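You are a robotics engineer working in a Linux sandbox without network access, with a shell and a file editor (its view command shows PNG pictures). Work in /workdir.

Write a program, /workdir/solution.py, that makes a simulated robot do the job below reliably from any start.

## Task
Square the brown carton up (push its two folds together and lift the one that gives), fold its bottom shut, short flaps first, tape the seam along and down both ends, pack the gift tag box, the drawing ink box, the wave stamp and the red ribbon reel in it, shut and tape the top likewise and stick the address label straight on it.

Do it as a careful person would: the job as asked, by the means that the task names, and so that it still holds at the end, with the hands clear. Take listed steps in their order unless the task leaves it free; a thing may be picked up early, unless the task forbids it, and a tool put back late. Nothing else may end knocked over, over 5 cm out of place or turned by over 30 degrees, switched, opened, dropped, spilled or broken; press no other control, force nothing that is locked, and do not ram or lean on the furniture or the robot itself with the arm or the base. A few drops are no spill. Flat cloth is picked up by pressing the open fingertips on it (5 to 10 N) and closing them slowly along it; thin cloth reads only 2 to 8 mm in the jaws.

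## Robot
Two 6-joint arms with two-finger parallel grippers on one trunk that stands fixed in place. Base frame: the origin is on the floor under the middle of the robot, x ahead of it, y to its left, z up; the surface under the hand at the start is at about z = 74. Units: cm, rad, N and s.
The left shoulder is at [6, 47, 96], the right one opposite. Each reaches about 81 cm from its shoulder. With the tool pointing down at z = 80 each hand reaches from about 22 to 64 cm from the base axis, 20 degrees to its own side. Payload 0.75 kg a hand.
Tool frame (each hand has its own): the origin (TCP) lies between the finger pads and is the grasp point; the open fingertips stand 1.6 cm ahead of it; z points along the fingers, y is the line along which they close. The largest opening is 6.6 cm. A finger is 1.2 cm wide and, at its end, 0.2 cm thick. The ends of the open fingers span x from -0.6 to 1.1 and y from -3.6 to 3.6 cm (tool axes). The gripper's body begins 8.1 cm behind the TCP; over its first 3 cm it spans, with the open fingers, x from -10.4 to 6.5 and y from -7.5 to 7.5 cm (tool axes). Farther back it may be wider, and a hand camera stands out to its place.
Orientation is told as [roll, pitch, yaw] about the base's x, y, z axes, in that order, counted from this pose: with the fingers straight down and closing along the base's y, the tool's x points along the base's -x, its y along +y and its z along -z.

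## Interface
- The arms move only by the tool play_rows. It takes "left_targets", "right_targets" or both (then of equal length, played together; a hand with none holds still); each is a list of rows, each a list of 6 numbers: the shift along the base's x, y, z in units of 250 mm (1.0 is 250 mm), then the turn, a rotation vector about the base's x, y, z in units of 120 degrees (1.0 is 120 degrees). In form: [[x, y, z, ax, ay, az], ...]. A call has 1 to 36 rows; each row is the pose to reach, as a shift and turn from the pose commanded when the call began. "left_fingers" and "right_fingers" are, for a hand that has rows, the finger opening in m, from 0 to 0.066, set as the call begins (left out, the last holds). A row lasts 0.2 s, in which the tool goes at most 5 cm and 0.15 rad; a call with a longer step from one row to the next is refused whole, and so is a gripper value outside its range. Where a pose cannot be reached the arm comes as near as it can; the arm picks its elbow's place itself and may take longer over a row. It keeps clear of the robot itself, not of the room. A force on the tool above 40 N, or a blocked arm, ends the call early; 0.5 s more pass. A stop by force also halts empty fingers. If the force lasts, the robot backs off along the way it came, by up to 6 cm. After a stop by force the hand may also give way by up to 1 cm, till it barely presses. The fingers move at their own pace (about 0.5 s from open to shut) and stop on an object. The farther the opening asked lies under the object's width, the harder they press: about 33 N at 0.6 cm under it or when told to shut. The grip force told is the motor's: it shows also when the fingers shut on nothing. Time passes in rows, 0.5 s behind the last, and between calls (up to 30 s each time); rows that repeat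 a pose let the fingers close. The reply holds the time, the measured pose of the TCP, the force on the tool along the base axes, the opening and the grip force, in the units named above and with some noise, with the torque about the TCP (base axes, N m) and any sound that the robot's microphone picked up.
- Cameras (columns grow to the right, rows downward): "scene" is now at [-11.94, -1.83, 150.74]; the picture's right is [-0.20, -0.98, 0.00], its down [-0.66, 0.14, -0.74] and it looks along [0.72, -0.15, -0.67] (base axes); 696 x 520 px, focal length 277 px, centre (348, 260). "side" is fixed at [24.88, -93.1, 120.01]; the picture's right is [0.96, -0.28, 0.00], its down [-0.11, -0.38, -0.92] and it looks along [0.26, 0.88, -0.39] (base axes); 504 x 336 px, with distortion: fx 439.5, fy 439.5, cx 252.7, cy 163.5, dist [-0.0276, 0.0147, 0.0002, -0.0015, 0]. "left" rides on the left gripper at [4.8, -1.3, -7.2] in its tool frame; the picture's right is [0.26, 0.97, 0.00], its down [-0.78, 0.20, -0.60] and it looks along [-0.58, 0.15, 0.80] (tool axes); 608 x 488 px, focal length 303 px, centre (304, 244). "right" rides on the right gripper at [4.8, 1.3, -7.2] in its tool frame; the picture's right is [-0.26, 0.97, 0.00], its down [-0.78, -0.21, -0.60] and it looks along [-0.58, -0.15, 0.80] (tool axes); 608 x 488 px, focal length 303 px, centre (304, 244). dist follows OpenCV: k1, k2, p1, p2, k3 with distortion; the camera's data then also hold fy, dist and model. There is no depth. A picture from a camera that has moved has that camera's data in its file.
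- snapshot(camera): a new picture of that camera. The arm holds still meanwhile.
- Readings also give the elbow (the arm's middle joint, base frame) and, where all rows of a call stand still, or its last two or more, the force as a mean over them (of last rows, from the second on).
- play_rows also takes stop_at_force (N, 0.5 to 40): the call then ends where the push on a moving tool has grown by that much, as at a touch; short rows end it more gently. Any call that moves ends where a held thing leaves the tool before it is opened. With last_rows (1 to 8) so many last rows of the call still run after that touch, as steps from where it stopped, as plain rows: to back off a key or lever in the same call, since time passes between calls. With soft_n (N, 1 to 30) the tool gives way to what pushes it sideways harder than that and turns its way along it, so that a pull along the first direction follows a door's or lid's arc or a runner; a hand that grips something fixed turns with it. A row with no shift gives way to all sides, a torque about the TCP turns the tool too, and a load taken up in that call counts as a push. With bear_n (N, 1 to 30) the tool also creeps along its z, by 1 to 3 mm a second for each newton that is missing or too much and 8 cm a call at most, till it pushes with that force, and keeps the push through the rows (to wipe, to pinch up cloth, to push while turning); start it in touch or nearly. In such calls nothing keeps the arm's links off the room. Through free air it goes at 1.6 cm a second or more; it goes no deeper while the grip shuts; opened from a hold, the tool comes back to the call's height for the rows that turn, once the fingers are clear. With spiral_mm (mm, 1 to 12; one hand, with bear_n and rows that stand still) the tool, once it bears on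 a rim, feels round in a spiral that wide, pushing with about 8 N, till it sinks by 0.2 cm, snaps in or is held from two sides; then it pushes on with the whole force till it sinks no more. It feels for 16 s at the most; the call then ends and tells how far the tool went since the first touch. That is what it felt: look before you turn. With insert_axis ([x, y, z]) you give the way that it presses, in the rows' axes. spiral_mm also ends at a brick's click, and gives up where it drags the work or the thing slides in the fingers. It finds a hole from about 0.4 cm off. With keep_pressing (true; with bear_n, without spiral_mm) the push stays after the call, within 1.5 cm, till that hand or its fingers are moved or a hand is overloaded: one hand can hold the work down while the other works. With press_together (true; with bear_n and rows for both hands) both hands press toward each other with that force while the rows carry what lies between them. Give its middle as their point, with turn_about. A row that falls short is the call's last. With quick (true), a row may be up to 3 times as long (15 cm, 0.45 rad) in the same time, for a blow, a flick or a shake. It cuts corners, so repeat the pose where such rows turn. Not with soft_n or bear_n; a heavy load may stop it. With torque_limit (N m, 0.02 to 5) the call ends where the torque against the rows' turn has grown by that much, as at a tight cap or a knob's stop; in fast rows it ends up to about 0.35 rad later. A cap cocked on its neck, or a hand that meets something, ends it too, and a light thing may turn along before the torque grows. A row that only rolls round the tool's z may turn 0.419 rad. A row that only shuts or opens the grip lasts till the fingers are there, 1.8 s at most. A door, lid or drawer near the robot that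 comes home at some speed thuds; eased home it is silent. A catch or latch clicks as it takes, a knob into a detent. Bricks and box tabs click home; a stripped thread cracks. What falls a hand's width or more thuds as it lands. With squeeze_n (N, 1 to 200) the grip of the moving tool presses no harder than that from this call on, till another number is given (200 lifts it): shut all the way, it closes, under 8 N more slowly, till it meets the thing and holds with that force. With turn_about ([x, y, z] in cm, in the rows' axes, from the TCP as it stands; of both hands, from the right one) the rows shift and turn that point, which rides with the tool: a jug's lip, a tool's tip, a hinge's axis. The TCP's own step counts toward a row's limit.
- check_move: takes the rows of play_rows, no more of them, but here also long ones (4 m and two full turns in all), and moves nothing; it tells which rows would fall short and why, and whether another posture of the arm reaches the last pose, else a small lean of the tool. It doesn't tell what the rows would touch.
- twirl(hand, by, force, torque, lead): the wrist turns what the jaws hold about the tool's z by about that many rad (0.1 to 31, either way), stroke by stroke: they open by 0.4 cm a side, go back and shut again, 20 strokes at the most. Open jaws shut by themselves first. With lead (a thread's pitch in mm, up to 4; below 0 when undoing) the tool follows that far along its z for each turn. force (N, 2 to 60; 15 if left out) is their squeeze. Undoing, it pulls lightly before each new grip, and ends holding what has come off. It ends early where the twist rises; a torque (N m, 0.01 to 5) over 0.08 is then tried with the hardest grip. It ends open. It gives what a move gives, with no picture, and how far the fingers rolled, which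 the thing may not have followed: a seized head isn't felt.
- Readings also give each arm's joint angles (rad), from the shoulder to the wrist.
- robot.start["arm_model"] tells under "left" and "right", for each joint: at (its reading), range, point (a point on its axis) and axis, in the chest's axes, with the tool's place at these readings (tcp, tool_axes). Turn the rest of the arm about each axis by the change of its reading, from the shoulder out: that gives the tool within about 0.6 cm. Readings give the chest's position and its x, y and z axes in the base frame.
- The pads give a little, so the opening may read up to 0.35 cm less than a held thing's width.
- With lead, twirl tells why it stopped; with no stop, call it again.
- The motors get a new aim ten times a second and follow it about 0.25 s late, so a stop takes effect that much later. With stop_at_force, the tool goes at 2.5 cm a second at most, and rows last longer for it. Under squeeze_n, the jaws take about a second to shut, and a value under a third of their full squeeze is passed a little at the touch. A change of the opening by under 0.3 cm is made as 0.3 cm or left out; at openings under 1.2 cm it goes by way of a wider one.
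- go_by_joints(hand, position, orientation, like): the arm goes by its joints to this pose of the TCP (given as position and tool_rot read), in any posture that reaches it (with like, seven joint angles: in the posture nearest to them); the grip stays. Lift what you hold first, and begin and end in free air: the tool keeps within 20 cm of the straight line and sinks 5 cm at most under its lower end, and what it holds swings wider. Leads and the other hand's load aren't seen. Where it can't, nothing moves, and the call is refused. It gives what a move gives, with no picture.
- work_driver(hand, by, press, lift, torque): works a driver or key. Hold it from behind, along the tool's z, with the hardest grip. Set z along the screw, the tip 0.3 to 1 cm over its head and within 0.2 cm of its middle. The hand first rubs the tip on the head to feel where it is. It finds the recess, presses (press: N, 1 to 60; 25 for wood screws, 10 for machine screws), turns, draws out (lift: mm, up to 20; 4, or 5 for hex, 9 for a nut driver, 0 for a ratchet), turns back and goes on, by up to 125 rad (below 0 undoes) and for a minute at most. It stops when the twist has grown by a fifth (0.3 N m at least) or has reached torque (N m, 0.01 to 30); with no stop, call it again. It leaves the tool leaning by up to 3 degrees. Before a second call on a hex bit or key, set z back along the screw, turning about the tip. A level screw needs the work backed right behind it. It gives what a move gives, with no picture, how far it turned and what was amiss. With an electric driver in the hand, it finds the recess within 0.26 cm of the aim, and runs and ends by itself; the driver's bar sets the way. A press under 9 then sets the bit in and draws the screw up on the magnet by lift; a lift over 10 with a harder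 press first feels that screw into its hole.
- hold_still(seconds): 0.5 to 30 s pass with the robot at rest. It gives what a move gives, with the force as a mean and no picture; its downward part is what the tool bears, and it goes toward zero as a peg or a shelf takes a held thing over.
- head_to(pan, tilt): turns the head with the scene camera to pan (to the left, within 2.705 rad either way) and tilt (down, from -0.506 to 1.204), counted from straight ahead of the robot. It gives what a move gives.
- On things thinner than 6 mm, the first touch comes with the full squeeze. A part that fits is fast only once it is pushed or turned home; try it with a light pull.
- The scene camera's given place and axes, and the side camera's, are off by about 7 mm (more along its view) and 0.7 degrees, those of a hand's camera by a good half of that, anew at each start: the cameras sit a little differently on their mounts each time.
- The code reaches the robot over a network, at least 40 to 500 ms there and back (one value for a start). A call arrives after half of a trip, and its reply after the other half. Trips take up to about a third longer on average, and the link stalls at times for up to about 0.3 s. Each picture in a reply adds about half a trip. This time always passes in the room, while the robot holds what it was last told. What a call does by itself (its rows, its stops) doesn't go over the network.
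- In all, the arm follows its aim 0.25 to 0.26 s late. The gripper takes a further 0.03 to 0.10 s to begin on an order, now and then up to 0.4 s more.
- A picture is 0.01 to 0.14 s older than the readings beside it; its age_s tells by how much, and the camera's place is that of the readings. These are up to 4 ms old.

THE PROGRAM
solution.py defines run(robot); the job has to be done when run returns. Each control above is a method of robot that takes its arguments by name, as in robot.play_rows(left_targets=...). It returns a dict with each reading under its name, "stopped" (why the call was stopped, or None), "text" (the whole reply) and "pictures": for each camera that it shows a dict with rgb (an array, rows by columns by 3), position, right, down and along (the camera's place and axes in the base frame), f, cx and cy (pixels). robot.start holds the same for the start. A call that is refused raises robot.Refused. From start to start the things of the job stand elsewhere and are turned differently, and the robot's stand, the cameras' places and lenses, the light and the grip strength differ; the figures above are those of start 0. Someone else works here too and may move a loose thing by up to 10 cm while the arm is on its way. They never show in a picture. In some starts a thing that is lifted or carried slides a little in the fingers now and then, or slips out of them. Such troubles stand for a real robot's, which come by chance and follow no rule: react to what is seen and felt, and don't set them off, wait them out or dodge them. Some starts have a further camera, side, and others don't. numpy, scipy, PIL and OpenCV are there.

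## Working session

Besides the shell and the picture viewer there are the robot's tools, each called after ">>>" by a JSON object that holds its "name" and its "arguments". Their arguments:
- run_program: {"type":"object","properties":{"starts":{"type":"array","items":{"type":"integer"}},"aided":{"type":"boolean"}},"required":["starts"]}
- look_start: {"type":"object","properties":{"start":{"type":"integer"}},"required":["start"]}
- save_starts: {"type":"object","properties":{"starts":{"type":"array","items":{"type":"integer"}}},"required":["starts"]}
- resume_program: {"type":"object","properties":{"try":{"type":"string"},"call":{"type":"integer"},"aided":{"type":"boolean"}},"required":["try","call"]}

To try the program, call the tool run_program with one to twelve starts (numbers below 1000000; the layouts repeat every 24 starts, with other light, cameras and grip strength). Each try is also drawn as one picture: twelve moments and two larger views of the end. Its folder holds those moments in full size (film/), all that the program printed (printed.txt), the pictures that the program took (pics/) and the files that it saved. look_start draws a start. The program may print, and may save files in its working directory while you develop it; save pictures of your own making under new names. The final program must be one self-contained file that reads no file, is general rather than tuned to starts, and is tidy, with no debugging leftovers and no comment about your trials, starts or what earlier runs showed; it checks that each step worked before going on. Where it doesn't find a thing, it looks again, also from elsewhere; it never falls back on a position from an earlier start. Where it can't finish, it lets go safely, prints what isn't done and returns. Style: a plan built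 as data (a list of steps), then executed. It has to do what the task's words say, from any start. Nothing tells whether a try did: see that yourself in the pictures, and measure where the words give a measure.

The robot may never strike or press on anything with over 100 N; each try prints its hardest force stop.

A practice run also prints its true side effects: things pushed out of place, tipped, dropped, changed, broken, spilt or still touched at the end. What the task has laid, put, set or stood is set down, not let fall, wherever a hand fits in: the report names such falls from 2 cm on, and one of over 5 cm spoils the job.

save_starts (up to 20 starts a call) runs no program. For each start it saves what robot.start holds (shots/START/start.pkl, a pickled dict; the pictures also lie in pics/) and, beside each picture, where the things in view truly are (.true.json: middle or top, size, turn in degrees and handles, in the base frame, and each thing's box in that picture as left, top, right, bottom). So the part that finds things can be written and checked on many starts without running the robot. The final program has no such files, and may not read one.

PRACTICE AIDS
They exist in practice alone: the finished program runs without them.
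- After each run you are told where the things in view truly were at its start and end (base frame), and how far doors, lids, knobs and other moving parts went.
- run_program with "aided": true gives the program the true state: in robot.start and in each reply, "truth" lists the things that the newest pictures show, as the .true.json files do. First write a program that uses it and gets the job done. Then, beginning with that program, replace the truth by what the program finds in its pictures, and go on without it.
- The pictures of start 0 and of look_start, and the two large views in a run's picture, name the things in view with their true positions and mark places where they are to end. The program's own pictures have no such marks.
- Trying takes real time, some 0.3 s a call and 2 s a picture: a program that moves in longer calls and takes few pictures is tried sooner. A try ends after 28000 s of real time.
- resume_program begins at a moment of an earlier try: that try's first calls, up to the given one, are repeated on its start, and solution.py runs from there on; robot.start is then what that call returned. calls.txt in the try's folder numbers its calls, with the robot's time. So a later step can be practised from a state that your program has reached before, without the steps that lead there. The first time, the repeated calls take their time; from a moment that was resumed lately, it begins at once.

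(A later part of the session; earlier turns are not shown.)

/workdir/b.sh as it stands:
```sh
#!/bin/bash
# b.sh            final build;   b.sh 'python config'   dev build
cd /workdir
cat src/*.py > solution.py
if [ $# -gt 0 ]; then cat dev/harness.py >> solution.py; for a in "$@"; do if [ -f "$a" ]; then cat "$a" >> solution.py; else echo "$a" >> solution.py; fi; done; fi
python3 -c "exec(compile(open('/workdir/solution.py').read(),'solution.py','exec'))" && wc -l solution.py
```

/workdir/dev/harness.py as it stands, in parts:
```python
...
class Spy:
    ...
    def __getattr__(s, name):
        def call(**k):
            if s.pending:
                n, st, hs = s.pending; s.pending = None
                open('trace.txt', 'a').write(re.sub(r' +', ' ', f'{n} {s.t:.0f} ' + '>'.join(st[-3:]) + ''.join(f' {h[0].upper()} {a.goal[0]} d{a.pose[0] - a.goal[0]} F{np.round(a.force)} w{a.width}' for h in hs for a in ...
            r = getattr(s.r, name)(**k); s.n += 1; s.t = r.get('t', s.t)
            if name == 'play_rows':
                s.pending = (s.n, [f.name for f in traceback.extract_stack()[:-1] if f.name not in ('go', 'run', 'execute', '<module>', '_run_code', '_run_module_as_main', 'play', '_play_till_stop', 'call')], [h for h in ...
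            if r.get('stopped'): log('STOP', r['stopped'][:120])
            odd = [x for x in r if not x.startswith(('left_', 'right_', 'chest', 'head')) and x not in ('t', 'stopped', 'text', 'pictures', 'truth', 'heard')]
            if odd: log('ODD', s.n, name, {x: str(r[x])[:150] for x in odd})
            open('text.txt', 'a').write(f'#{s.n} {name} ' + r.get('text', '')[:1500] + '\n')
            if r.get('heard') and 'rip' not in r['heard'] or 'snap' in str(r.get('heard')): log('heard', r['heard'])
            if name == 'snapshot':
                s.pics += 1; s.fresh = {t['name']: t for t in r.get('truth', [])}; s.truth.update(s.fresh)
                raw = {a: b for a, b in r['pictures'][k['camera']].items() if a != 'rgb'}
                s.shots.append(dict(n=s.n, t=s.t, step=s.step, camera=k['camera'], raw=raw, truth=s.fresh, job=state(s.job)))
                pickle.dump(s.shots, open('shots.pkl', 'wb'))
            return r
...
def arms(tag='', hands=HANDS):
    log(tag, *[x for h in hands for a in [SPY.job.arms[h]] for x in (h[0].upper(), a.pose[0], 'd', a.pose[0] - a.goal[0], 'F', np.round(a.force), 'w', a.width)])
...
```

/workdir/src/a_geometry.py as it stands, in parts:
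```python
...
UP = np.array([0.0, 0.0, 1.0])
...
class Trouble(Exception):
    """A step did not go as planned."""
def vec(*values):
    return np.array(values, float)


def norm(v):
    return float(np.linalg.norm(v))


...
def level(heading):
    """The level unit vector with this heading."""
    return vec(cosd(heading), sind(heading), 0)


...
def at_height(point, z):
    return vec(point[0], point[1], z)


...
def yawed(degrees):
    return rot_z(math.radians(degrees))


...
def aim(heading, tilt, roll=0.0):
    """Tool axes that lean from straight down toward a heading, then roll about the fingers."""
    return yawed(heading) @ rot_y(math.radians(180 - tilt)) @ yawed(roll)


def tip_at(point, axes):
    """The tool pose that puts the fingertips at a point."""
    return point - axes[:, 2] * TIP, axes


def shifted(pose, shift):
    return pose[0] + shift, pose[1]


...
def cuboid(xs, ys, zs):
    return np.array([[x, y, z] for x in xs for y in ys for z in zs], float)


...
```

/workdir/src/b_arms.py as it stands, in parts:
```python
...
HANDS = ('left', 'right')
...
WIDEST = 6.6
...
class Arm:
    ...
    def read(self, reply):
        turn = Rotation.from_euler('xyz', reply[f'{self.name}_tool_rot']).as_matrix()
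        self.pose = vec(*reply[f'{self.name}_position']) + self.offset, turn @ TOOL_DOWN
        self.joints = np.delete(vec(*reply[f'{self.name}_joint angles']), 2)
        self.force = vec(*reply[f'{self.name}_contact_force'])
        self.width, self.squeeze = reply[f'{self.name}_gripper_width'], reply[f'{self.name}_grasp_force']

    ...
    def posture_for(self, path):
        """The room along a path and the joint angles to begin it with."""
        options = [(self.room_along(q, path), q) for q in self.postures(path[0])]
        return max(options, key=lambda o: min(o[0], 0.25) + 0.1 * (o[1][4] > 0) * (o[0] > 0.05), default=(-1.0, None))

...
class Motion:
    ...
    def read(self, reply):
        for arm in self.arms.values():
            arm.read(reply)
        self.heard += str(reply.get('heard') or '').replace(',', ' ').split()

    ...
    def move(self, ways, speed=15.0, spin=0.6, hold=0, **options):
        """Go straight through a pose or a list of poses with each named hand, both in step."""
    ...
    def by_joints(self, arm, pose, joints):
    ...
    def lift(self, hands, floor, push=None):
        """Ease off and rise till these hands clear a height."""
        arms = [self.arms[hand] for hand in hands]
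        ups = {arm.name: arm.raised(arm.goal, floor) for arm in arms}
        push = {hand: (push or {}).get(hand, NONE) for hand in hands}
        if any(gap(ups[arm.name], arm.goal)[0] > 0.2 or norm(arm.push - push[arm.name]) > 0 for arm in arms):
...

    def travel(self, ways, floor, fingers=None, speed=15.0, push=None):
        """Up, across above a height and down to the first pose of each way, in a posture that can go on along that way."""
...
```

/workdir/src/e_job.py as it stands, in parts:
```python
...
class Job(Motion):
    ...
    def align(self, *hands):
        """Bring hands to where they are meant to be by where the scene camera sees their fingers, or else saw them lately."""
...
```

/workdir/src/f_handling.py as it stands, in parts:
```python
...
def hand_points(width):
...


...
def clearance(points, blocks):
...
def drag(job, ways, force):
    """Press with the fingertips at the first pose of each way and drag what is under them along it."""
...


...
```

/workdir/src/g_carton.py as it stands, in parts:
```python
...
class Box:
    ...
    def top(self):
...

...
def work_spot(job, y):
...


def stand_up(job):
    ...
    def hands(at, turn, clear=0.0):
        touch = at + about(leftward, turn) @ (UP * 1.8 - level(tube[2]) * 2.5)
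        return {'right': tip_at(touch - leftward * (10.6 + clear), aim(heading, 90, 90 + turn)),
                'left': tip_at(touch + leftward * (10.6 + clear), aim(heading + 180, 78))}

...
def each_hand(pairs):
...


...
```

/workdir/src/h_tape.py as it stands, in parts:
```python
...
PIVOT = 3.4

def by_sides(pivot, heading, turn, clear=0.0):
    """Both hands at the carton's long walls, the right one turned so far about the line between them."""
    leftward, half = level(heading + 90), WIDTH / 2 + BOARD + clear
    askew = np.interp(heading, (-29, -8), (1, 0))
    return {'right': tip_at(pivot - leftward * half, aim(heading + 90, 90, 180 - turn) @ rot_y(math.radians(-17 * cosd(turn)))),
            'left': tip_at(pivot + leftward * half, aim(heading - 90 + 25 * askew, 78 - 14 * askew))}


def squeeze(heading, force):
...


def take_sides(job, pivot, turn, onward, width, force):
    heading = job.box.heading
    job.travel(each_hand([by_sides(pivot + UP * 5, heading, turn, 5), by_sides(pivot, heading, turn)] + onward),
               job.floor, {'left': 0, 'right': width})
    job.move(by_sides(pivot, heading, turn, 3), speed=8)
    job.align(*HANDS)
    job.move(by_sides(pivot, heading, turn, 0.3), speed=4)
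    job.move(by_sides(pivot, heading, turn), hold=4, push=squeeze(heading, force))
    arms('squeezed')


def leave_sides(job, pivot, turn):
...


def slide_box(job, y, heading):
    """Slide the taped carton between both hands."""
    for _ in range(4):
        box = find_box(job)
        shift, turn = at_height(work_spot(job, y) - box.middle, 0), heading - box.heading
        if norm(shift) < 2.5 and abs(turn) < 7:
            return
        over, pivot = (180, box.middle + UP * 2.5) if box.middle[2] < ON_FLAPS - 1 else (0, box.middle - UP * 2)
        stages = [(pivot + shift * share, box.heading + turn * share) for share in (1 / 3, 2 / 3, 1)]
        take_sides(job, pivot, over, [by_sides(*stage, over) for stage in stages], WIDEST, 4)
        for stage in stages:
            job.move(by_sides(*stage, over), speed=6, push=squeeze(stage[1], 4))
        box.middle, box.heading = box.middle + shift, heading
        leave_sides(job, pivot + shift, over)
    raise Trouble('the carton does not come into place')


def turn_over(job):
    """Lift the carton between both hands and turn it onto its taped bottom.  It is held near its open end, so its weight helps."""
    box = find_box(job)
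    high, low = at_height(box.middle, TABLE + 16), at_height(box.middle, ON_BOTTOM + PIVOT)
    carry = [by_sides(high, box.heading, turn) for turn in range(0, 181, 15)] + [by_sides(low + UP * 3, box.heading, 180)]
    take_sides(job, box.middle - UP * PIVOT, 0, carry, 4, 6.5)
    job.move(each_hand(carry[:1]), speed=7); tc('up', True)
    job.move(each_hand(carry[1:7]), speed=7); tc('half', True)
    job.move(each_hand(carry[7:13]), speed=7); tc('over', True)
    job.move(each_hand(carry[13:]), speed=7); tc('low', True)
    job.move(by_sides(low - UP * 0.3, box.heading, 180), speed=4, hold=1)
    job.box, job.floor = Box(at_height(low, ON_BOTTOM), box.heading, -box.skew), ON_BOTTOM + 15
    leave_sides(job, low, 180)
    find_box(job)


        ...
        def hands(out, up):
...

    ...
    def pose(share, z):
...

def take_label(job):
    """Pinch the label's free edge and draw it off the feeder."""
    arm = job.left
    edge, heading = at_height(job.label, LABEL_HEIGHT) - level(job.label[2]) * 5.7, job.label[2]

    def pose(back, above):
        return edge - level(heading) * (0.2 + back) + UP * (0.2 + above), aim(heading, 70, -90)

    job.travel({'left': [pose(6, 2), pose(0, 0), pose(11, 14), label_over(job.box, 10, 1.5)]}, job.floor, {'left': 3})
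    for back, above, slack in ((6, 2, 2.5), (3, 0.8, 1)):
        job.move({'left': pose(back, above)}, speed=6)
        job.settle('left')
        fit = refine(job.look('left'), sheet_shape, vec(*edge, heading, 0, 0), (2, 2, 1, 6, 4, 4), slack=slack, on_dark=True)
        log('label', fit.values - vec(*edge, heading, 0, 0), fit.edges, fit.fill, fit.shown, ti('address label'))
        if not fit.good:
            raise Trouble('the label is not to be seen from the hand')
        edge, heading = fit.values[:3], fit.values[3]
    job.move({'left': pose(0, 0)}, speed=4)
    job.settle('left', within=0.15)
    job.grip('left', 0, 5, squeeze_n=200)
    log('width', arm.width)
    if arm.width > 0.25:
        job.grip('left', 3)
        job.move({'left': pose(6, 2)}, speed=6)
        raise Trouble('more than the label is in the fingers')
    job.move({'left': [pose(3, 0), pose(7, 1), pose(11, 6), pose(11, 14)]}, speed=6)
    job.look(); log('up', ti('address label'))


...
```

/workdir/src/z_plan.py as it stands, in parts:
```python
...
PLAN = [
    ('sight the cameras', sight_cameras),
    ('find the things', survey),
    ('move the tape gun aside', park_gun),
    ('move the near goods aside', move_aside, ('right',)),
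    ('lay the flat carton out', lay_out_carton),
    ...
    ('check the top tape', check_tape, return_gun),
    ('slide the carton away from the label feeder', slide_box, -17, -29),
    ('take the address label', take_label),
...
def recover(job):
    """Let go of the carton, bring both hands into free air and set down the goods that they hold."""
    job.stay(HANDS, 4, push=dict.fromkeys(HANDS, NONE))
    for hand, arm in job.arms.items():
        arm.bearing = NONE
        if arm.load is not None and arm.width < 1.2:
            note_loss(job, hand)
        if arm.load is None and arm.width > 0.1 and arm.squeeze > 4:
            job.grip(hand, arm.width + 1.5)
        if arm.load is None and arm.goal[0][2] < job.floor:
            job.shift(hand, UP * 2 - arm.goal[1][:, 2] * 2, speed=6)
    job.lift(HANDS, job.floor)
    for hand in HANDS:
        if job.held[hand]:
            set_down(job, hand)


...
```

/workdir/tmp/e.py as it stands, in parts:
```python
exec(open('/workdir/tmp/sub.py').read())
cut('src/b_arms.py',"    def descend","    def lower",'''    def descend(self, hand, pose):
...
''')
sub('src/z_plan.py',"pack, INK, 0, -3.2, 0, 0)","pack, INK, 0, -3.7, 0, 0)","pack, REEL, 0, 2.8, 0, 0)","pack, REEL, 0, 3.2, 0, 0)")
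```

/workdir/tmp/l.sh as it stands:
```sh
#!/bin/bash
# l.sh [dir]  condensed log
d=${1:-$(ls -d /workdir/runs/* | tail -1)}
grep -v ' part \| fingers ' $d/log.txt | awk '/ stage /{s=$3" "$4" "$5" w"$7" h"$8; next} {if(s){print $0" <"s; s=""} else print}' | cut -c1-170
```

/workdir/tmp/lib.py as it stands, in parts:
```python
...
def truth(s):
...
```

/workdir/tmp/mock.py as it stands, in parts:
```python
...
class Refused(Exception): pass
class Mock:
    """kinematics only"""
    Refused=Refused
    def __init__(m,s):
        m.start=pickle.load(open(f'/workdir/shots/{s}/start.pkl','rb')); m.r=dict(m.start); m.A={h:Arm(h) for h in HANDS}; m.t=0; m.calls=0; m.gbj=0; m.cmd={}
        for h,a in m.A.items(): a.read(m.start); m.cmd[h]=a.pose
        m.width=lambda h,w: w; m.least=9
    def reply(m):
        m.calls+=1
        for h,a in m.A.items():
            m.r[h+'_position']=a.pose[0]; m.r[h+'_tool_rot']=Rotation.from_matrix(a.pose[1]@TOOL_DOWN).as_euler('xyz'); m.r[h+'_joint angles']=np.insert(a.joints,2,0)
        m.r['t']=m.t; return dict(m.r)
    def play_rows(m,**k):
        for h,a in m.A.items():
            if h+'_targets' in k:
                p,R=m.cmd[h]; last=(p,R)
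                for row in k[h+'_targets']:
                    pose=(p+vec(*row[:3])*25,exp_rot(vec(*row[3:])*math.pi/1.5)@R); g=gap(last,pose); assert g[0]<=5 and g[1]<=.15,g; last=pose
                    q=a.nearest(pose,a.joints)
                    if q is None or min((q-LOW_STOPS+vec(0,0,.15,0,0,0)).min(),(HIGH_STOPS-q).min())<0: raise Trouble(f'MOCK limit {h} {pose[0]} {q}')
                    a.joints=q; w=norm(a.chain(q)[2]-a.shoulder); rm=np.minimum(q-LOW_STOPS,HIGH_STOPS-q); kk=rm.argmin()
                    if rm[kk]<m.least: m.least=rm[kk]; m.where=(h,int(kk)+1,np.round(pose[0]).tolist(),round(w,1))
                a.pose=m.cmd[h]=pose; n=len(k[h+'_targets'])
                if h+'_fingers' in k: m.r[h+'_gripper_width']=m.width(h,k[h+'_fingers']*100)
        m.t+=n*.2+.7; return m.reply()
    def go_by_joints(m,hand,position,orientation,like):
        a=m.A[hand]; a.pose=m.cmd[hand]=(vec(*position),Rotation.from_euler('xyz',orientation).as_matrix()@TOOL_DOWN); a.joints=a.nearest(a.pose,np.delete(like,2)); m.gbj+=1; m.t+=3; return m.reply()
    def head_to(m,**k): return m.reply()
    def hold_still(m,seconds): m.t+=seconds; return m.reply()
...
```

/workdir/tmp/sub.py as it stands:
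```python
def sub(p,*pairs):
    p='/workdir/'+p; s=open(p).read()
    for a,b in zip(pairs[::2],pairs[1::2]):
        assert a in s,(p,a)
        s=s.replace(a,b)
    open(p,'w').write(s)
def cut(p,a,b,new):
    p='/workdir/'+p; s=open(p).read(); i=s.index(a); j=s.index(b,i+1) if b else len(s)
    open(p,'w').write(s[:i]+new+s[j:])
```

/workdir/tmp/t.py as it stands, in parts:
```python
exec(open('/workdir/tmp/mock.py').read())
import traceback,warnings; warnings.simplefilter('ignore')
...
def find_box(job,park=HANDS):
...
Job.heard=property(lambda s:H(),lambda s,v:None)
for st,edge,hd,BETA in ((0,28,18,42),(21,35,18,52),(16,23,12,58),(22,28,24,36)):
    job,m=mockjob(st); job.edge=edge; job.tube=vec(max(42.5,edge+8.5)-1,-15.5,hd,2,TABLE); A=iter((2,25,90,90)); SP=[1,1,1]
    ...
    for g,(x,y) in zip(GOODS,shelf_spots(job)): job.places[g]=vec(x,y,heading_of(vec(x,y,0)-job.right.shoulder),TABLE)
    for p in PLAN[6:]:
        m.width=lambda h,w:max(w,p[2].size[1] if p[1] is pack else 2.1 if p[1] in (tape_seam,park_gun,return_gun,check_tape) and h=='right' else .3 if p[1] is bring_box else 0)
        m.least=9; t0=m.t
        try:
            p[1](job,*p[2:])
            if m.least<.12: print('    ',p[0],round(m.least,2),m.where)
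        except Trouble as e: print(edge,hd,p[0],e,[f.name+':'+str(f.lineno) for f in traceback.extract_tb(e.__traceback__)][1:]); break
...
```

```bash
cd /workdir; tmp/l.sh | tail -60
```

```text
1487 ODD 1139 go_by_joints {'stops so far': '2, the hardest at 49 N'}
1491 ODD 1140 play_rows {"left joints allow a turn about the tool's z of": '[3.142, -2.793]', "right joints allow a turn about the tool's z of": '[3.142, -2.793]', 'stops
1491 ODD 1141 snapshot {'taken': ''}
1491 box [42.2 -7.9 -27.9 -1.7 84.6 89.7 88.8 85.8] 1.0 0.9 1.0
1491 TRUE c [43.7 -8. 79.4] ex -26.8 ez [0.01, 0.02, 1.0] th 88 bt90 fb89 ft90 lt90
1494 ODD 1142 go_by_joints {'stops so far': '2, the hardest at 49 N'}
1498 ODD 1143 play_rows {"left joints allow a turn about the tool's z of": '[1.047, -4.887]', "right joints allow a turn about the tool's z of": '[2.443, -3.665]', 'stops
1499 ODD 1144 play_rows {"left joints allow a turn about the tool's z of": '[0.873, -5.061]', "right joints allow a turn about the tool's z of": '[2.793, -3.142]', 'stops
1501 ODD 1145 play_rows {"left joints allow a turn about the tool's z of": '[0.873, -5.236]', "right joints allow a turn about the tool's z of": '[2.967, -2.967]', 'stops
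1502 ODD 1146 play_rows {"left joints allow a turn about the tool's z of": '[0.873, -5.236]', 'stops so far': '2, the hardest at 49 N'}
1503 ODD 1147 play_rows {"left joints allow a turn about the tool's z of": '[0.698, -5.236]', 'stops so far': '2, the hardest at 49 N'}
1504 ODD 1148 play_rows {"left joints allow a turn about the tool's z of": '[0.698, -5.236]', 'stops so far': '2, the hardest at 49 N'}
1504 ODD 1149 snapshot {'taken': ''}
1504 align left [0.4 0.4 0.]
1504 align right [-0.7 -0.8 0.]
1505 ODD 1150 play_rows {"left joints allow a turn about the tool's z of": '[0.698, -5.236]', "right joints allow a turn about the tool's z of": '[2.967, -3.142]', 'stops
1506 ODD 1151 play_rows {"left joints allow a turn about the tool's z of": '[0.698, -5.236]', 'stops so far': '2, the hardest at 49 N'}
1507 STOP stopped in row 2 (left hand): the force on the tool passed its limit at 50 N (the readings are from after the stop); the
1507 ODD 1152 play_rows {"left joints allow a turn about the tool's z of": '[0.698, -5.236]', 'stops so far': '3, the hardest at 50 N', 'stopped in row 2 (left hand)': 't
1507 TROUBLE in slide the carton away from the label feeder : stopped in row 2 (left hand): the force on the tool passed its limit at 50 N (the readings are from after th
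1508 ODD 1153 play_rows {"left joints allow a turn about the tool's z of": '[0.698, -5.236]', "right joints allow a turn about the tool's z of": '[2.967, -3.142]', 'stops
1509 ODD 1154 play_rows {"left joints allow a turn about the tool's z of": '[0.698, -5.236]', 'stops so far': '3, the hardest at 50 N'}
1510 ODD 1155 play_rows {"right joints allow a turn about the tool's z of": '[2.793, -3.142]', 'stops so far': '3, the hardest at 50 N'}
1512 ODD 1156 play_rows {"left joints allow a turn about the tool's z of": '[0.873, -5.061]', "right joints allow a turn about the tool's z of": '[2.618, -3.316]', 'stops
1513 ODD 1157 play_rows {"right joints allow a turn about the tool's z of": '[2.443, -3.665]', 'stops so far': '3, the hardest at 50 N'}
1516 ODD 1158 go_by_joints {'stops so far': '3, the hardest at 50 N'}
1519 ODD 1159 play_rows {"left joints allow a turn about the tool's z of": '[3.142, -2.793]', "right joints allow a turn about the tool's z of": '[3.142, -2.793]', 'stops
1519 ODD 1160 snapshot {'taken': ''}
1519 box [42.2 -7.9 -27.8 -1.7 84.6 89.2 88.8 85.3] 1.0 0.9 1.0
1519 TRUE c [43.6 -8. 79.4] ex -26.8 ez [0.01, 0.02, 1.0] th 88 bt90 ft90 lt90
1523 ODD 1161 go_by_joints {'stops so far': '3, the hardest at 50 N'}
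1526 ODD 1162 play_rows {"left joints allow a turn about the tool's z of": '[1.047, -5.061]', "right joints allow a turn about the tool's z of": '[2.443, -3.665]', 'stops
1528 ODD 1163 play_rows {"left joints allow a turn about the tool's z of": '[0.873, -5.061]', "right joints allow a turn about the tool's z of": '[2.793, -3.142]', 'stops
1529 ODD 1164 play_rows {"left joints allow a turn about the tool's z of": '[0.873, -5.236]', "right joints allow a turn about the tool's z of": '[2.967, -2.967]', 'stops
1530 ODD 1165 play_rows {"left joints allow a turn about the tool's z of": '[0.873, -5.236]', 'stops so far': '3, the hardest at 50 N'}
1531 ODD 1166 play_rows {"left joints allow a turn about the tool's z of": '[0.698, -5.236]', 'stops so far': '3, the hardest at 50 N'}
1532 ODD 1167 play_rows {"left joints allow a turn about the tool's z of": '[0.698, -5.236]', 'stops so far': '3, the hardest at 50 N'}
1532 ODD 1168 snapshot {'taken': ''}
1532 align left [0.4 0.4 0.]
1532 align right [-0.7 -0.8 0.]
1533 ODD 1169 play_rows {"left joints allow a turn about the tool's z of": '[0.698, -5.236]', "right joints allow a turn about the tool's z of": '[2.967, -3.142]', 'stops
1534 STOP stopped in row 2 (left hand): the force on the tool passed its limit at 43 N (the readings are from after the stop); the
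1534 ODD 1170 play_rows {"left joints allow a turn about the tool's z of": '[0.698, -5.236]', 'stops so far': '4, the hardest at 50 N', 'stopped in row 2 (left hand)': 't
1534 TROUBLE in slide the carton away from the label feeder : stopped in row 2 (left hand): the force on the tool passed its limit at 43 N (the readings are from after th
1536 ODD 1171 play_rows {"left joints allow a turn about the tool's z of": '[0.698, -5.236]', "right joints allow a turn about the tool's z of": '[2.967, -3.142]', 'stops
1537 ODD 1172 play_rows {"left joints allow a turn about the tool's z of": '[0.698, -5.236]', 'stops so far': '4, the hardest at 50 N'}
1538 ODD 1173 play_rows {"right joints allow a turn about the tool's z of": '[2.793, -3.142]', 'stops so far': '4, the hardest at 50 N'}
1539 ODD 1174 play_rows {"left joints allow a turn about the tool's z of": '[0.873, -5.236]', "right joints allow a turn about the tool's z of": '[2.618, -3.316]', 'stops
1540 ODD 1175 play_rows {"right joints allow a turn about the tool's z of": '[2.443, -3.665]', 'stops so far': '4, the hardest at 50 N'}
1543 ODD 1176 go_by_joints {'stops so far': '4, the hardest at 50 N'}
1547 ODD 1177 play_rows {"left joints allow a turn about the tool's z of": '[3.142, -2.793]', "right joints allow a turn about the tool's z of": '[3.142, -2.793]', 'stops
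1551 ODD 1178 play_rows {"right joints allow a turn about the tool's z of": '[4.712, -1.222]', 'stops so far': '4, the hardest at 50 N'}
1551 ODD 1179 snapshot {'taken': ''}
1551 label (array([53.6, 11.9, 81.5]), -104.0, 0)
1551 TRUE c [43.7 -8. 79.4] ex -26.8 ez [0.01, 0.02, 1.0] th 88 bt90 fb89 ft90 lt90 rb90 rt90
1554 ODD 1180 play_rows {"right joints allow a turn about the tool's z of": '[2.618, -3.316]', 'stops so far': '4, the hardest at 50 N'}
1554 ODD 1181 snapshot {'taken': ''}
1554 label (array([53.6, 11.9, 81.5]), -104.0, 0)
1554 TRUE c [43.7 -8. 79.4] ex -26.8 ez [0.01, 0.02, 1.0] th 88 bt90 fb89 ft90 lt90 rb90 rt90
1558 ODD 1182 play_rows {"right joints allow a turn about the tool's z of": '[3.142, -2.793]', 'stops so far': '4, the hardest at 50 N'}
```

```bash
cd /workdir; sed -i "s/x not in ('t', 'stopped',/not x.startswith(('stops so', 'stopped in', 'taken')) and 'joints allow' not in x and x not in ('t', 'stopped',/" dev/harness.py; tmp/l.sh | grep -v 'ODD.*\(joints allow\|taken\|stops so\)' | sed -n '26,50p'; grep -n "lay_gun" runs/078_start16/trace.txt | head; python3 - <<'E'
import re
t=open('/workdir/runs/078_start16/text.txt').read()
for m in re.split(r'\n(?=#\d+ )',t):
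    if re.match(r'#(1092|1093|1152) ',m): print(m[:1300]); print()
E
grep "^11\(4[3-9]\|5[0-2]\)" runs/078_start16/trace.txt | cut -c1-200;  python3 tmp/s.py 78 16 1500 1560 3 420 24
```

```text
1378 gun est [-7.8 -0.2 1.1] bank 1 TRUE [-7.1 -0.8 1.2] bank 1 yaw -2 lean 48 F [3. -5. -0.] 0.2 0.5
1385 felt left 0.5 0.05
1389 gun est [-9.9 0.8 2.1] bank -1 TRUE [-9.1 0.4 2.2] bank -1 yaw -1 lean 53 F [3. -4. -4.] 0.1 0.1
1392 gun est [-12.6 0.4 1.9] bank -1 TRUE [-11.8 0.1 2.] bank -1 yaw -1 lean 56 F [3. -5. -4.] -0.0 -0.0
1394 gun est [-12.5 0.2 -0.2] bank -1 TRUE [-11.4 -0.2 0.1] bank -1 yaw -1 lean 59 F [-0. -1. -3.] -0.0 -0.0
1395 gun est [-12.1 0.3 -1.7] bank -2 TRUE [-11.6 0.1 -1.8] bank -1 yaw 1 lean 59 F [-6. -1. -2.] -0.0 -0.1
1397 gun est [-12. 0.1 -3.7] bank -2 TRUE [-11.7 0.3 -4.] bank -2 yaw 2 lean 59 F [-5. 0. -2.] -0.1 0.7
1398 heard rip, snap, rip
1398 gun est [-12. -0.1 -5.3] bank -2 TRUE [-11.6 -0. -5.6] bank -2 yaw 2 lean 59 F [-6. -0. -1.] -0.1 0.2
1401 gun est [-11.9 0.2 -6.] bank -2 TRUE [-11.6 0.2 -6.2] bank -3 yaw 1 lean 44 F [-8. 6. -7.] -0.1 -0.2
1403 heard snap
1403 gun est [-11.9 0.3 -5.5] bank -2 TRUE [-11.8 0. -5.9] bank -3 yaw 1 lean 36 F [-8. 5. -6.] -0.2 -0.4
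1404 gun est [-12.4 -0.1 -5.3] bank -2 TRUE [-12.4 -0.5 -5.8] bank -3 yaw 0 lean 30 F [-8. 3. -2.] -0.0 -0.0
1414 #1094 tape the top
1428 #1099 put the tape gun back
1435 box [42.3 -7.9 -27.8 -2.3 85.1 92.1 88.8 88.4] 1.0 0.9 1.0
1435 TRUE c [43.7 -8. 79.4] ex -26.8 ez [0.01, 0.02, 1.0] th 88 bt90 fb89 ft90 lt90
1435 tape 0.0 -0.0 0.0 0.1 0.1 None None | None None None None None
1435 #1103 check the top tape
1435 box [42.2 -7.9 -27.8 -2. 84.4 90.3 88.8 87.2] 1.0 0.9 1.0
1435 TRUE c [43.7 -8. 79.4] ex -26.8 ez [0.01, 0.02, 1.0] th 88 bt90 fb89 ft90 lt90
1448 align left [0.5 0.5 0.]
1448 align right [-0.7 -0.8 0.]
1450 STOP stopped in row 2 (left hand): the force on the tool passed its limit at 49 N (the readings are from after the stop); the
1450 TROUBLE in slide the carton away from the label feeder : stopped in row 2 (left hand): the force on the tool passed its limit at 49 N (the readings are from after th
84:1095 1422 return_gun>lay_gun>travel R [46.1 -49.6 90.8] d[-1.4 -0.2 -2.2] F[0 -0 -2] w2.18
85:1096 1423 lay_gun>travel>move R [46.1 -49.6 81.4] d[-1.8 -0.1 -2.6] F[-0 1 -1] w2.18
86:1097 1425 return_gun>lay_gun>move R [46.1 -49.6 77 ] d[-0.7 -0.1 -0.9] F[-9 1 27] w2.18
87:1098 1427 lay_gun>grip>stay R [46.1 -49.6 77 ] d[-1.4 -0.1 -2.2] F[-1 -0 2] w5.47
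88:1099 1428 lay_gun>shift>move R [44.2 -50.2 83 ] d[-1.5 -0 -2.4] F[2 -1 -4] w5.47
#1092 play_rows t: 1409.5
left_position: [45.28, -8.26, 85.49]
left_tool_rot: [0.006, -0.956, -1.616]
left_contact_force: [-3.9, 3.9, -0.2]
left_torque: [0.07, -0.04, -0.04]
left_gripper_width: 0.0
left_grasp_force: 7.7
left_joint angles: [0.773, 0.96, 0.0, 0.998, 1.075, 0.759, -1.503]
left_elbow: [26.0, 27.4, 108.31]
right_position: [19.57, 3.07, 108.65]
right_tool_rot: [-0.838, -0.641, 1.655]
right_contact_force: [-0.1, 0.6, -6.8]
right_torque: [0.18, 0.19, 0.15]
right_gripper_width: 2.21
right_grasp_force: 33.5
right_joint angles: [1.585, 0.183, 0.0, 1.557, -1.004, 1.007, 0.618]
right_elbow: [5.8, -35.71, 124.41]
left joints allow a turn about the tool's z of: [1.571, -4.538]
chest position: [-0.01, 0.01, 96.01]
chest axes: [[1.0, 0.0, 0.0], [0.0, 1.0, 0.0], [0.0, 0.0, 1.0]]
head pan, tilt: [-0.3, 0.899]

#1093 play_rows t: 1410.5
left_position: [45.23, -8.25, 87.56]
left_tool_rot: [-0.016, -0.955, -1.599]
left_contact_force: [0.5, -1.8, -3.2]
left_torque: [-0.02, -0.08, 0.13]
left_gripper_width: 0.0
left_grasp_force: 7.9
left_joint angles: [0.773, 0.929, 0.0, 0.986, 1.033, 0.787, -1.436]
left_elbow: [25.7, 27.68, 109.19]
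right_position: [19.57, 3.07, 108.7]
right_tool_rot: [-0.838, -0.641, 1.655]
right_contact_force: [-0.2, 0.8, -6.8]
right_torque: [0.18, 0.19, 0.09]
right_gripper_width: 2.21
right_grasp_force: 33.1
right_joint angles: [1.585, 0.182, 0.0, 1.557, -1.004, 1.007, 0.618]
right_elbow: [5.8, -35.71, 124.41]
left joints allow a turn about the tool's z of: [1.571, -4.363]
chest position: [-0.01, 0.01, 96.01]
chest axes: [[1.0, 0.0, 0.0], [0.0, 1.0, 0.0], [0.0, 0.0, 1.0]]
head pan, tilt: [-0.3, 0.899]

#1152 play_rows t: 1506.7
left_position: [48.71, 2.26, 84.04]
left_tool_rot: [0.157, -1.213, -1.726]
left_contact_force: [-5.1, 3.5, 7.6]
left_torque: [1.18, 0.22, 0.49]
left_gripper_width: 0.0
left_grasp_force: 0.1
left_joint angles: [0.55, 0.883, 0.0, 1.395, 1.649, 0.92, -2.26]
left_elbow: [29.0, 32.91, 110.4]
right_position: [37.1, -17.31, 82.19]
right_tool_rot: [0.014, -1.272, 1.07]
right_contact_force: [0.1, -0.5, -1.3]
right_torque: [0.17, -0.05, -0.06]
right_gripper_width: 6.56
right_grasp_force: 0.0
right_joint angles: [0.524, 0.583, 0.0, 2.421, -0.59, -1.155, 0.084]
right_elbow: [24.6, -36.3, 117.8]
left joints allow a turn about the tool's z of: [0.698, -5.236]
chest position: [-0.03, 0.01, 95.99]
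chest axes: [[1.0, 0.0, 0.0002], [0.0, 1.0, 0.0], [-0.0002, 0.0, 1.0]]
head pan, tilt: [-0.3, 0.899]
stops so far: 3, the hardest at 50 N
stopped in row 2 (left hand): the force on the tool passed its limit at 50 N (the readings are from after the stop); the commanded pose is now the measured one

1143 1498 slide_box>take_sides>travel L [48.1 4.5 90.4] d[0.2 -0.1 1.2] F[-4 3 2] w0.0 R [35.7 -20.2 98.7] d[0 -0.1 0.1] F[0 -0 -2] w6.56
1144 1499 take_sides>travel>move L [48.1 4.5 87.4] d[0.4 -0.3 1.3] F[-1 2 2] w0.0 R [35.7 -20.2 87.2] d[-0.1 -0.3 -0.2] F[-1 -0 3] w6.56
1145 1501 slide_box>take_sides>move L [47.2 2.7 82.4] d[0.4 -0.1 1.4] F[-4 5 5] w0.0 R [36.7 -18.4 82.2] d[0 -0.1 -0.1] F[-2 -0 2] w6.56
1146 1502 align>settle>stay L [47.2 2.7 82.4] d[0.7 -0.2 1.3] F[-4 6 14] w0.0
1147 1503 align>settle>stay L [47.2 2.7 82.4] d[0.6 -0.1 1.4] F[0 3 20] w0.0
1148 1504 align>settle>stay L [47.2 2.7 82.4] d[0.6 -0.1 1.4] F[3 3 26] w0.0
1150 1505 take_sides>align>move L [47.2 2.7 82.4] d[1.1 0.4 1.5] F[5 2 27] w0.0 R [36.7 -18.4 82.2] d[0.1 -0.2 -0 ] F[-2 -3 2] w6.56
1151 1506 align>settle>stay L [47.2 2.7 82.4] d[1.3 0.4 1.5] F[-2 10 36] w0.0
1152 1507 align>settle>stay L [48.7 3 84.4] d[0 0 0] F[-5 4 8] w0.0
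5
```

View /workdir/tmp/m.png

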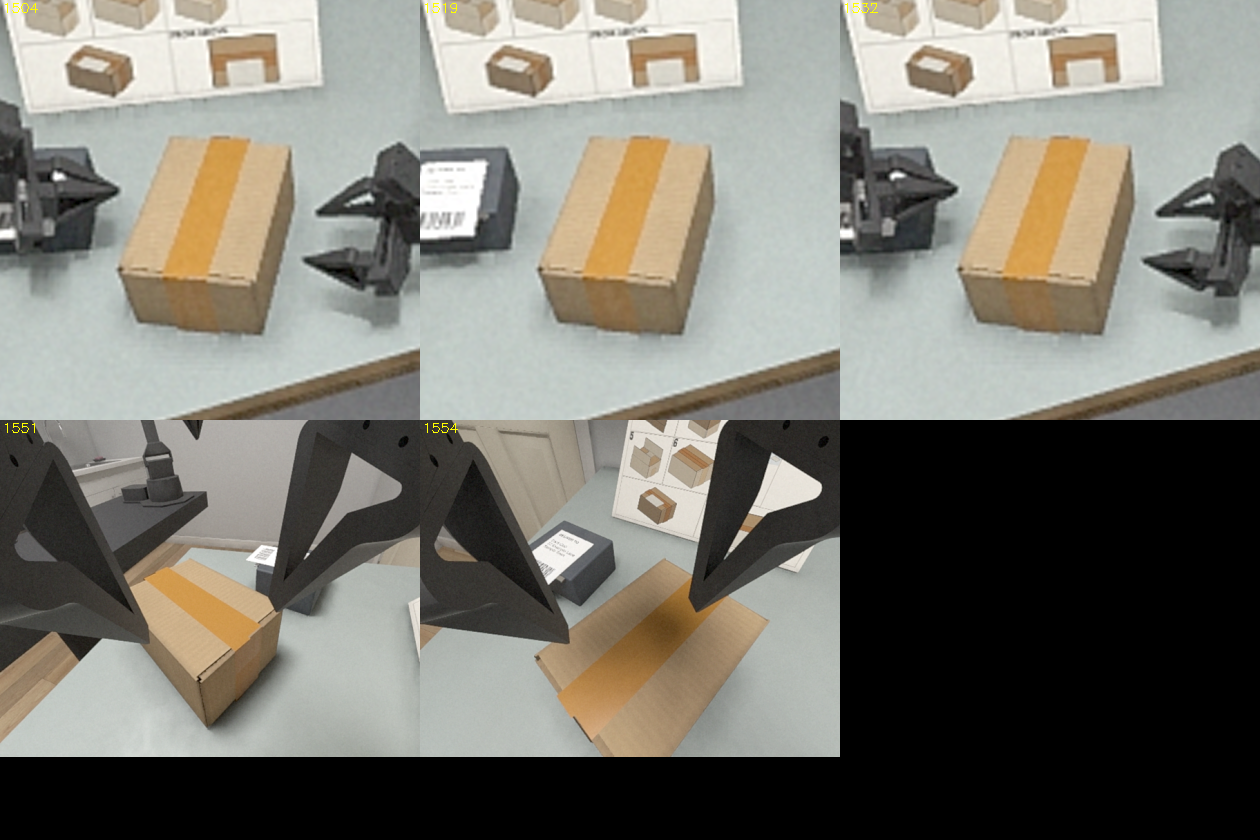

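```bash
cd /workdir; head -32 runs/078_start16/trace.txt | cut -c1-150; grep -n "go_by" runs/078_start16/calls.txt | tail -12;  python3 - <<'E'
import re
t=open('/workdir/runs/078_start16/text.txt').read()
for m in re.split(r'\n(?=#\d+ )',t):
    if re.match(r'#\d+ go_by',m): print([l for l in m.split('\n') if 'position' in l[:15] and 'chest' not in l or l[0]=='#'])
E
```

```text
983 1288 tape_seam>take_gun>travel R [39.8 -63 92.6] d[-1.4 0 -2.3] F[-1 -1 1] w5.5
984 1289 take_gun>travel>move R [39.8 -63 84.4] d[-1.7 -0.2 -2.2] F[1 0 2] w5.5
986 1291 tape_seam>take_gun>move R [39.2 -63.3 79.9] d[-1.6 0 -2.4] F[1 -1 1] w5.5
987 1292 take_gun>settle>stay R [39.2 -63.3 79.9] d[-0.5 -0.1 -1 ] F[-1 -1 -3] w5.5
988 1293 take_gun>settle>stay R [39.2 -63.3 79.9] d[-0.1 -0.1 -0.3] F[-0 -1 -4] w5.5
989 1294 take_gun>settle>stay R [39.2 -63.3 79.9] d[0.2 0 -0.1] F[-2 1 -4] w5.5
990 1295 tape_seam>take_gun>move R [39.2 -63.3 76.4] d[0.4 -0.1 -0.1] F[-2 2 3] w5.5
991 1297 take_gun>grip>stay R [39.2 -63.3 76.4] d[0.4 -0 -0.1] F[-1 2 4] w2.18
992 1299 take_gun>shift>move R [39.2 -63.3 80.4] d[0.6 -0.1 -0.1] F[2 -2 -8] w2.18
993 1300 travel>lift>move R [39.2 -63.3 85.4] d[0.3 0.1 -0.1] F[2 -2 -6] w2.18
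994 1307 attempt>tape_seam>travel R [48.7 -29.4 103.8] d[-1.4 0 -2.3] F[-2 -1 -7] w2.18
995 1308 tape_seam>travel>move R [48.7 -29.4 103.6] d[-1.4 -0 -2.1] F[0 0 -4] w2.18
996 1310 tape_seam>hold_flaps>travel L [38.6 -5.6 92.6] d[-0.3 -0.5 -0.6] F[-4 4 1] w6.59
997 1311 align>settle>stay L [38.6 -5.6 92.6] d[0 -0.2 -0.7] F[4 -6 -1] w6.59
998 1312 align>settle>stay L [38.6 -5.6 92.6] d[-0 -0.1 0.2] F[4 -7 -2] w6.59
999 1313 align>settle>stay L [38.6 -5.6 92.6] d[-0 -0 0.2] F[3 -3 -2] w6.59
1001 1314 hold_flaps>align>move L [38.6 -5.6 92.6] d[-0 0.1 0.7] F[-3 4 0] w6.59
1002 1315 align>settle>stay L [38.6 -5.6 92.6] d[0 0.1 0 ] F[-1 1 2] w6.59
1003 1317 tape_seam>hold_flaps>move L [38.6 -5.6 87.1] d[-0.1 -0.4 0.8] F[-1 0 8] w6.59
1004 1318 press>feel>move L [38.6 -5.6 86.5] d[-0.2 -0.5 1 ] F[-1 -0 8] w6.59
1005 1319 press>feel>move L [38.6 -5.6 86.1] d[-0.2 -0.6 1.1] F[-2 0 10] w6.59
1006 1320 press>feel>move L [38.6 -5.6 85.6] d[-0.2 -0.7 1.2] F[-2 -1 11] w6.56
1007 1321 press>feel>move L [38.6 -5.6 85.2] d[0.5 -0.4 1.4] F[-0 0 12] w6.59
1008 1322 press>feel>move L [38.6 -5.6 83.8] d[0.5 -0.5 1.9] F[-1 3 14] w6.59
1009 1324 hold_flaps>press>move L [38.6 -5.6 85.6] d[0.2 0.2 0 ] F[3 -3 11] w6.59
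1011 1326 tape_seam>start_tape>move R [55 -14.7 105.6] d[-1.5 -0.1 -2.1] F[-6 -3 -6] w2.18
1012 1327 start_tape>settle>stay R [55 -14.7 105.6] d[-0.3 -0.1 -0.7] F[-6 -4 -5] w2.18
1013 1328 start_tape>settle>stay R [55 -14.7 105.6] d[-0 0 -0.2] F[-6 -3 -6] w2.18
1015 1329 tape_seam>start_tape>move R [55 -14.7 105.6] d[-0.1 0.3 -0.3] F[2 1 -2] w2.18
1016 1330 start_tape>settle>stay R [55 -14.7 105.6] d[0.2 -0.1 -0.3] F[2 0 -3] w2.18
1017 1331 start_tape>settle>stay R [55 -14.7 105.6] d[0.1 -0.1 -0.4] F[0 -1 -6] w2.18
1018 1332 start_tape>settle>stay R [55 -14.7 105.6] d[-0 -0.1 -0.2] F[0 0 -7] w2.18
2:2 2.0 s go_by_joints
3:3 2.8 s go_by_joints
297:297 374.3 s go_by_joints
357:357 455.1 s go_by_joints
1105:1105 1438.5 s go_by_joints
1120:1120 1458.6 s go_by_joints
1123:1123 1465.7 s go_by_joints
1139:1139 1487.0 s go_by_joints
1142:1142 1494.2 s go_by_joints
1158:1158 1515.5 s go_by_joints
1161:1161 1522.7 s go_by_joints
1176:1176 1543.2 s go_by_joints
['#1105 go_by_joints t: 1438.5', 'left_position: [31.12, 26.59, 101.86]', 'right_position: [35.6, -19.96, 98.52]']
['#1120 go_by_joints t: 1458.6', 'left_position: [48.85, 3.93, 91.41]', 'right_position: [33.51, -51.56, 102.23]']
['#1123 go_by_joints t: 1465.7', 'left_position: [31.69, 26.49, 103.6]', 'right_position: [35.58, -19.9, 98.5]']
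['#1139 go_by_joints t: 1487.0', 'left_position: [48.67, 3.94, 91.55]', 'right_position: [33.5, -51.57, 102.11]']
['#1142 go_by_joints t: 1494.2', 'left_position: [31.68, 26.55, 103.37]', 'right_position: [35.57, -19.88, 98.57]']
['#1158 go_by_joints t: 1515.5', 'left_position: [48.88, 3.91, 91.46]', 'right_position: [33.48, -51.54, 102.07]']
['#1161 go_by_joints t: 1522.7', 'left_position: [31.75, 26.38, 103.66]', 'right_position: [35.49, -19.92, 98.48]']
['#1176 go_by_joints t: 1543.2', 'left_position: [48.94, 4.19, 91.39]', 'right_position: [33.5, -51.59, 102.15]']
```

```bash
cd /workdir; cat > tmp/t10.py <<'E'
exec(open('/workdir/tmp/lib.py').read())
for s in range(24):
    T=truth(s); f=T.get('label feeder'); l=T.get('address label')
    print(s, f and (f['centre'],f['size'],f['yaw']), l and l['centre'], end='\n' if s%2 else ' | ')
E
python3 tmp/t10.py
```

```text
0 None [63.5, 6.5, 81.5] | 1 None [62.4, 7.8, 81.5]
2 None [58.8, 2.6, 81.5] | 3 None [64.1, 14.3, 81.5]
4 ([66.6, 9.9, 77.7], [12.0, 11.8, 7.5], -87.0) [64.0, 9.8, 81.5] | 5 None [65.5, 9.0, 81.5]
6 None [64.0, 10.6, 81.5] | 7 None [60.5, 9.0, 81.5]
8 None [60.3, 13.6, 81.5] | 9 None [60.5, 9.0, 81.5]
10 None [62.5, 11.3, 81.5] | 11 None [60.5, 9.0, 81.5]
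12 None [60.3, 10.1, 81.5] | 13 None [60.5, 9.0, 81.5]
14 None [65.1, 8.4, 81.5] | 15 None [60.5, 9.0, 81.5]
16 ([56.1, 11.3, 77.7], [12.0, 11.8, 7.5], -104.0) [53.5, 11.9, 81.5] | 17 None [65.5, 14.0, 81.5]
18 ([63.1, 9.0, 77.7], [12.0, 11.8, 7.5], -90.0) [60.5, 9.0, 81.5] | 19 None [66.8, 16.0, 81.5]
20 None [60.5, 9.0, 81.5] | 21 ([71.7, 14.3, 77.7], [12.0, 11.8, 7.5], -86.0) [69.1, 14.1, 81.5]
22 None [61.2, 11.7, 81.5] | 23 None [65.5, 9.0, 81.5]
```

```bash
cd /workdir; python3 - <<'E'
exec(open('tmp/sub.py').read())
cut('src/h_tape.py','def slide_box','def turn_over','''def slide_box(job, y, heading):
    """Slide the carton on its flaps between both hands."""
    for _ in range(4):
        box = find_box(job)
        shift, turn = at_height(work_spot(job, y) - box.middle, 0), heading - box.heading
        if norm(shift) < 2.5 and abs(turn) < 7:
            return
        pivot = box.middle - UP * 2
        stages = [(pivot + shift * share, box.heading + turn * share) for share in (1 / 3, 2 / 3, 1)]
        take_sides(job, pivot, [by_sides(*stage) for stage in stages], WIDEST, 4)
        for stage in stages:
            job.move(by_sides(*stage), speed=6, push=squeeze(stage[1], 4))
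        box.middle, box.heading = box.middle + shift, heading
        leave_sides(job, pivot + shift, 0)
    raise Trouble('the carton does not come into place')


''')
sub('src/h_tape.py','def by_sides(pivot, heading, turn, clear=0.0):','def by_sides(pivot, heading, turn=0, clear=0.0):',
'def take_sides(job, pivot, turn, onward, width, force):\n    heading = job.box.heading','def take_sides(job, pivot, onward, width, force):\n    heading, turn = job.box.heading, 0',
'take_sides(job, box.middle - UP * PIVOT, 0, carry, 4, 6.5)','take_sides(job, box.middle - UP * PIVOT, carry, 4, 6.5)',
'def take_label(job):','''def drag_box(job, y, heading):
    """Slide the shut carton with the fingertips of both hands on its top."""
    for _ in range(4):
        box = find_box(job)
        shift, turn = at_height(work_spot(job, y) - box.middle, 0), heading - box.heading
        if norm(shift) < 2.5 and abs(turn) < 8:
            return
        spots = {'left': (-5, 4.5, -60, 45), 'right': (4, -4.5, 45, 25)}
        ways = {hand: [tip_at(box.top + UP * 0.3 + shift * share + yawed(box.heading + turn * share) @ vec(along, across, 0), aim(toward, tilt))
                       for share in np.linspace(0, 1, 5)] for hand, (along, across, toward, tilt) in spots.items()}
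        if job.left.posture_for(ways['left'])[0] < 0.05:
            ways = {'right': [tip_at(box.top + UP * 0.3 + shift * share, aim(45, 25)) for share in (0, 1)]}
        job.travel({hand: [shifted(way[0], UP * 2.5)] + way for hand, way in ways.items()}, job.floor, dict.fromkeys(ways, 0))
        job.align(*ways)
        drag(job, ways, 7)
        box.middle, box.heading = box.middle + shift, heading
    raise Trouble('the carton does not come into place')


def take_label(job):''')
sub('src/z_plan.py',"label feeder', slide_box, -17, -29)","label feeder', drag_box, -16, -29)",
'''    job.lift(HANDS, job.floor)
    for hand in HANDS:
        if job.held''','''    job.lift(HANDS, job.floor + 2)
    for hand, arm in job.arms.items():
        job.by_joints(arm, shifted(arm.pose, UP), arm.joints)
        if job.held''')
sub('tmp/mock.py',"                    if rm[kk]<m.least:","""                    if getattr(m,'blocks',None):
                        c=clearance(pose[0]+np.vstack([hand_points(m.r[h+'_gripper_width']),DENSE])@pose[1].T,m.blocks)
                        if c<m.clear: m.clear=c; m.cwhere=(h,np.round(pose[0]).tolist())
                    if rm[kk]<m.least:""","class Mock:","DENSE=np.vstack([cuboid(np.linspace(-10.4,3,6),(-2.5,0,2.5),(-10,-13.5)),cuboid((-3,3),(-3,3),np.linspace(-10,-30,8)),cuboid((-2.2,2.2),np.linspace(-8,8,7),(-9.5,))])\nclass Mock:")
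sub('tmp/t.py',"        m.least=9; t0=m.t\n","        m.least=9; t0=m.t; m.clear=9; L=job.label; m.blocks=[(L[:3]+level(L[2])*2.6,6,6,81.45),(L[:3],5.7,3.8,81.5)]\n",
"            if m.least<.12:","            if m.clear<1.5 and p[1] is not take_label: print('    FEEDER',p[0],round(m.clear,1),m.cwhere)\n            if m.least<.12:",
"(22,28,24,36))","(22,28,24,36),(2,30,18,45),(16,28,18,45))","    for p in PLAN[6:]:","    print(st,job.label)\n    for p in PLAN[6:]:")
E
python3 tmp/t.py
```

```text
0 [63.5  6.5  1.  81.5]
ok 892.8 6 476
21 [69.1 14.1  4.  81.5]
ok 895.2999999999998 6 477
16 [ 53.5  11.9 -14.   81.5]
    FEEDER square the carton up 0.7 ('left', [39.0, -3.0, 76.0])
    FEEDER slide the carton between the hands -0.2 ('left', [46.0, -3.0, 85.0])
    FEEDER turn it over 0.5 ('left', [44.0, -1.0, 86.0])
ok 912.0999999999998 4 489
22 [ 61.2  11.7 -26.   81.5]
ok 894.7999999999998 6 476
2 [58.8  2.6  7.  81.5]
    FEEDER turn it over 0.9 ('left', [44.0, -3.0, 83.0])
     take the address label 0.11 ('left', 2, [53.0, 2.0, 82.0], 55.7)
     stick the address label on 0.11 ('left', 6, [41.0, -12.0, 95.0], 53.3)
ok 896.1999999999999 4 474
16 [ 53.5  11.9 -14.   81.5]
    FEEDER slide the carton between the hands -0.2 ('left', [46.0, -3.0, 85.0])
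    FEEDER turn it over 0.5 ('left', [44.0, -1.0, 86.0])
ok 895.6999999999999 6 477
```

```bash
cd /workdir; python3 - <<'E'
exec(open('tmp/sub.py').read())
sub('src/h_tape.py',"aim(heading - 90 + 25 * askew, 78 - 14 * askew)","aim(heading - 81 + 24 * askew, 72 - 16 * askew)",
"heading, turn = job.box.heading, 0\n","heading = job.box.heading\n",
'''    job.travel(each_hand([by_sides(pivot + UP * 5, heading, turn, 5), by_sides(pivot, heading, turn)] + onward),
               job.floor, {'left': 0, 'right': width})
    job.move(by_sides(pivot, heading, turn, 3), speed=8)
    job.align(*HANDS)
    job.move(by_sides(pivot, heading, turn, 0.3), speed=4)
    job.move(by_sides(pivot, heading, turn), hold=4, push=squeeze(heading, force))
''','''    job.travel(each_hand([by_sides(pivot + UP * 5, heading, clear=5), by_sides(pivot, heading)] + onward), job.floor, {'left': 0, 'right': width})
    job.move(by_sides(pivot, heading, clear=3), speed=8)
    job.align(*HANDS)
    job.move(by_sides(pivot, heading, clear=0.3), speed=4)
    job.move(by_sides(pivot, heading), hold=4, push=squeeze(heading, force))
''')
sub('src/g_carton.py',"aim(heading + 180, 78)","aim(heading + 180, 73)")
E
python3 tmp/t.py;  ./b.sh "EXTRA=inspect"
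```

```text
0 [63.5  6.5  1.  81.5]
ok 886.4 4 472
21 [69.1 14.1  4.  81.5]
ok 888.6999999999999 4 473
16 [ 53.5  11.9 -14.   81.5]
    FEEDER square the carton up 0.7 ('left', [39.0, -3.0, 76.0])
    FEEDER slide the carton between the hands 0.9 ('left', [46.0, -3.0, 85.0])
ok 911.8999999999997 4 489
22 [ 61.2  11.7 -26.   81.5]
ok 894.7999999999998 6 476
2 [58.8  2.6  7.  81.5]
     take the address label 0.11 ('left', 2, [53.0, 2.0, 82.0], 55.7)
     stick the address label on 0.11 ('left', 6, [41.0, -12.0, 95.0], 53.3)
ok 889.8 2 470
16 [ 53.5  11.9 -14.   81.5]
    FEEDER slide the carton between the hands 0.9 ('left', [46.0, -3.0, 85.0])
ok 889.3 4 473
2310 solution.py
```

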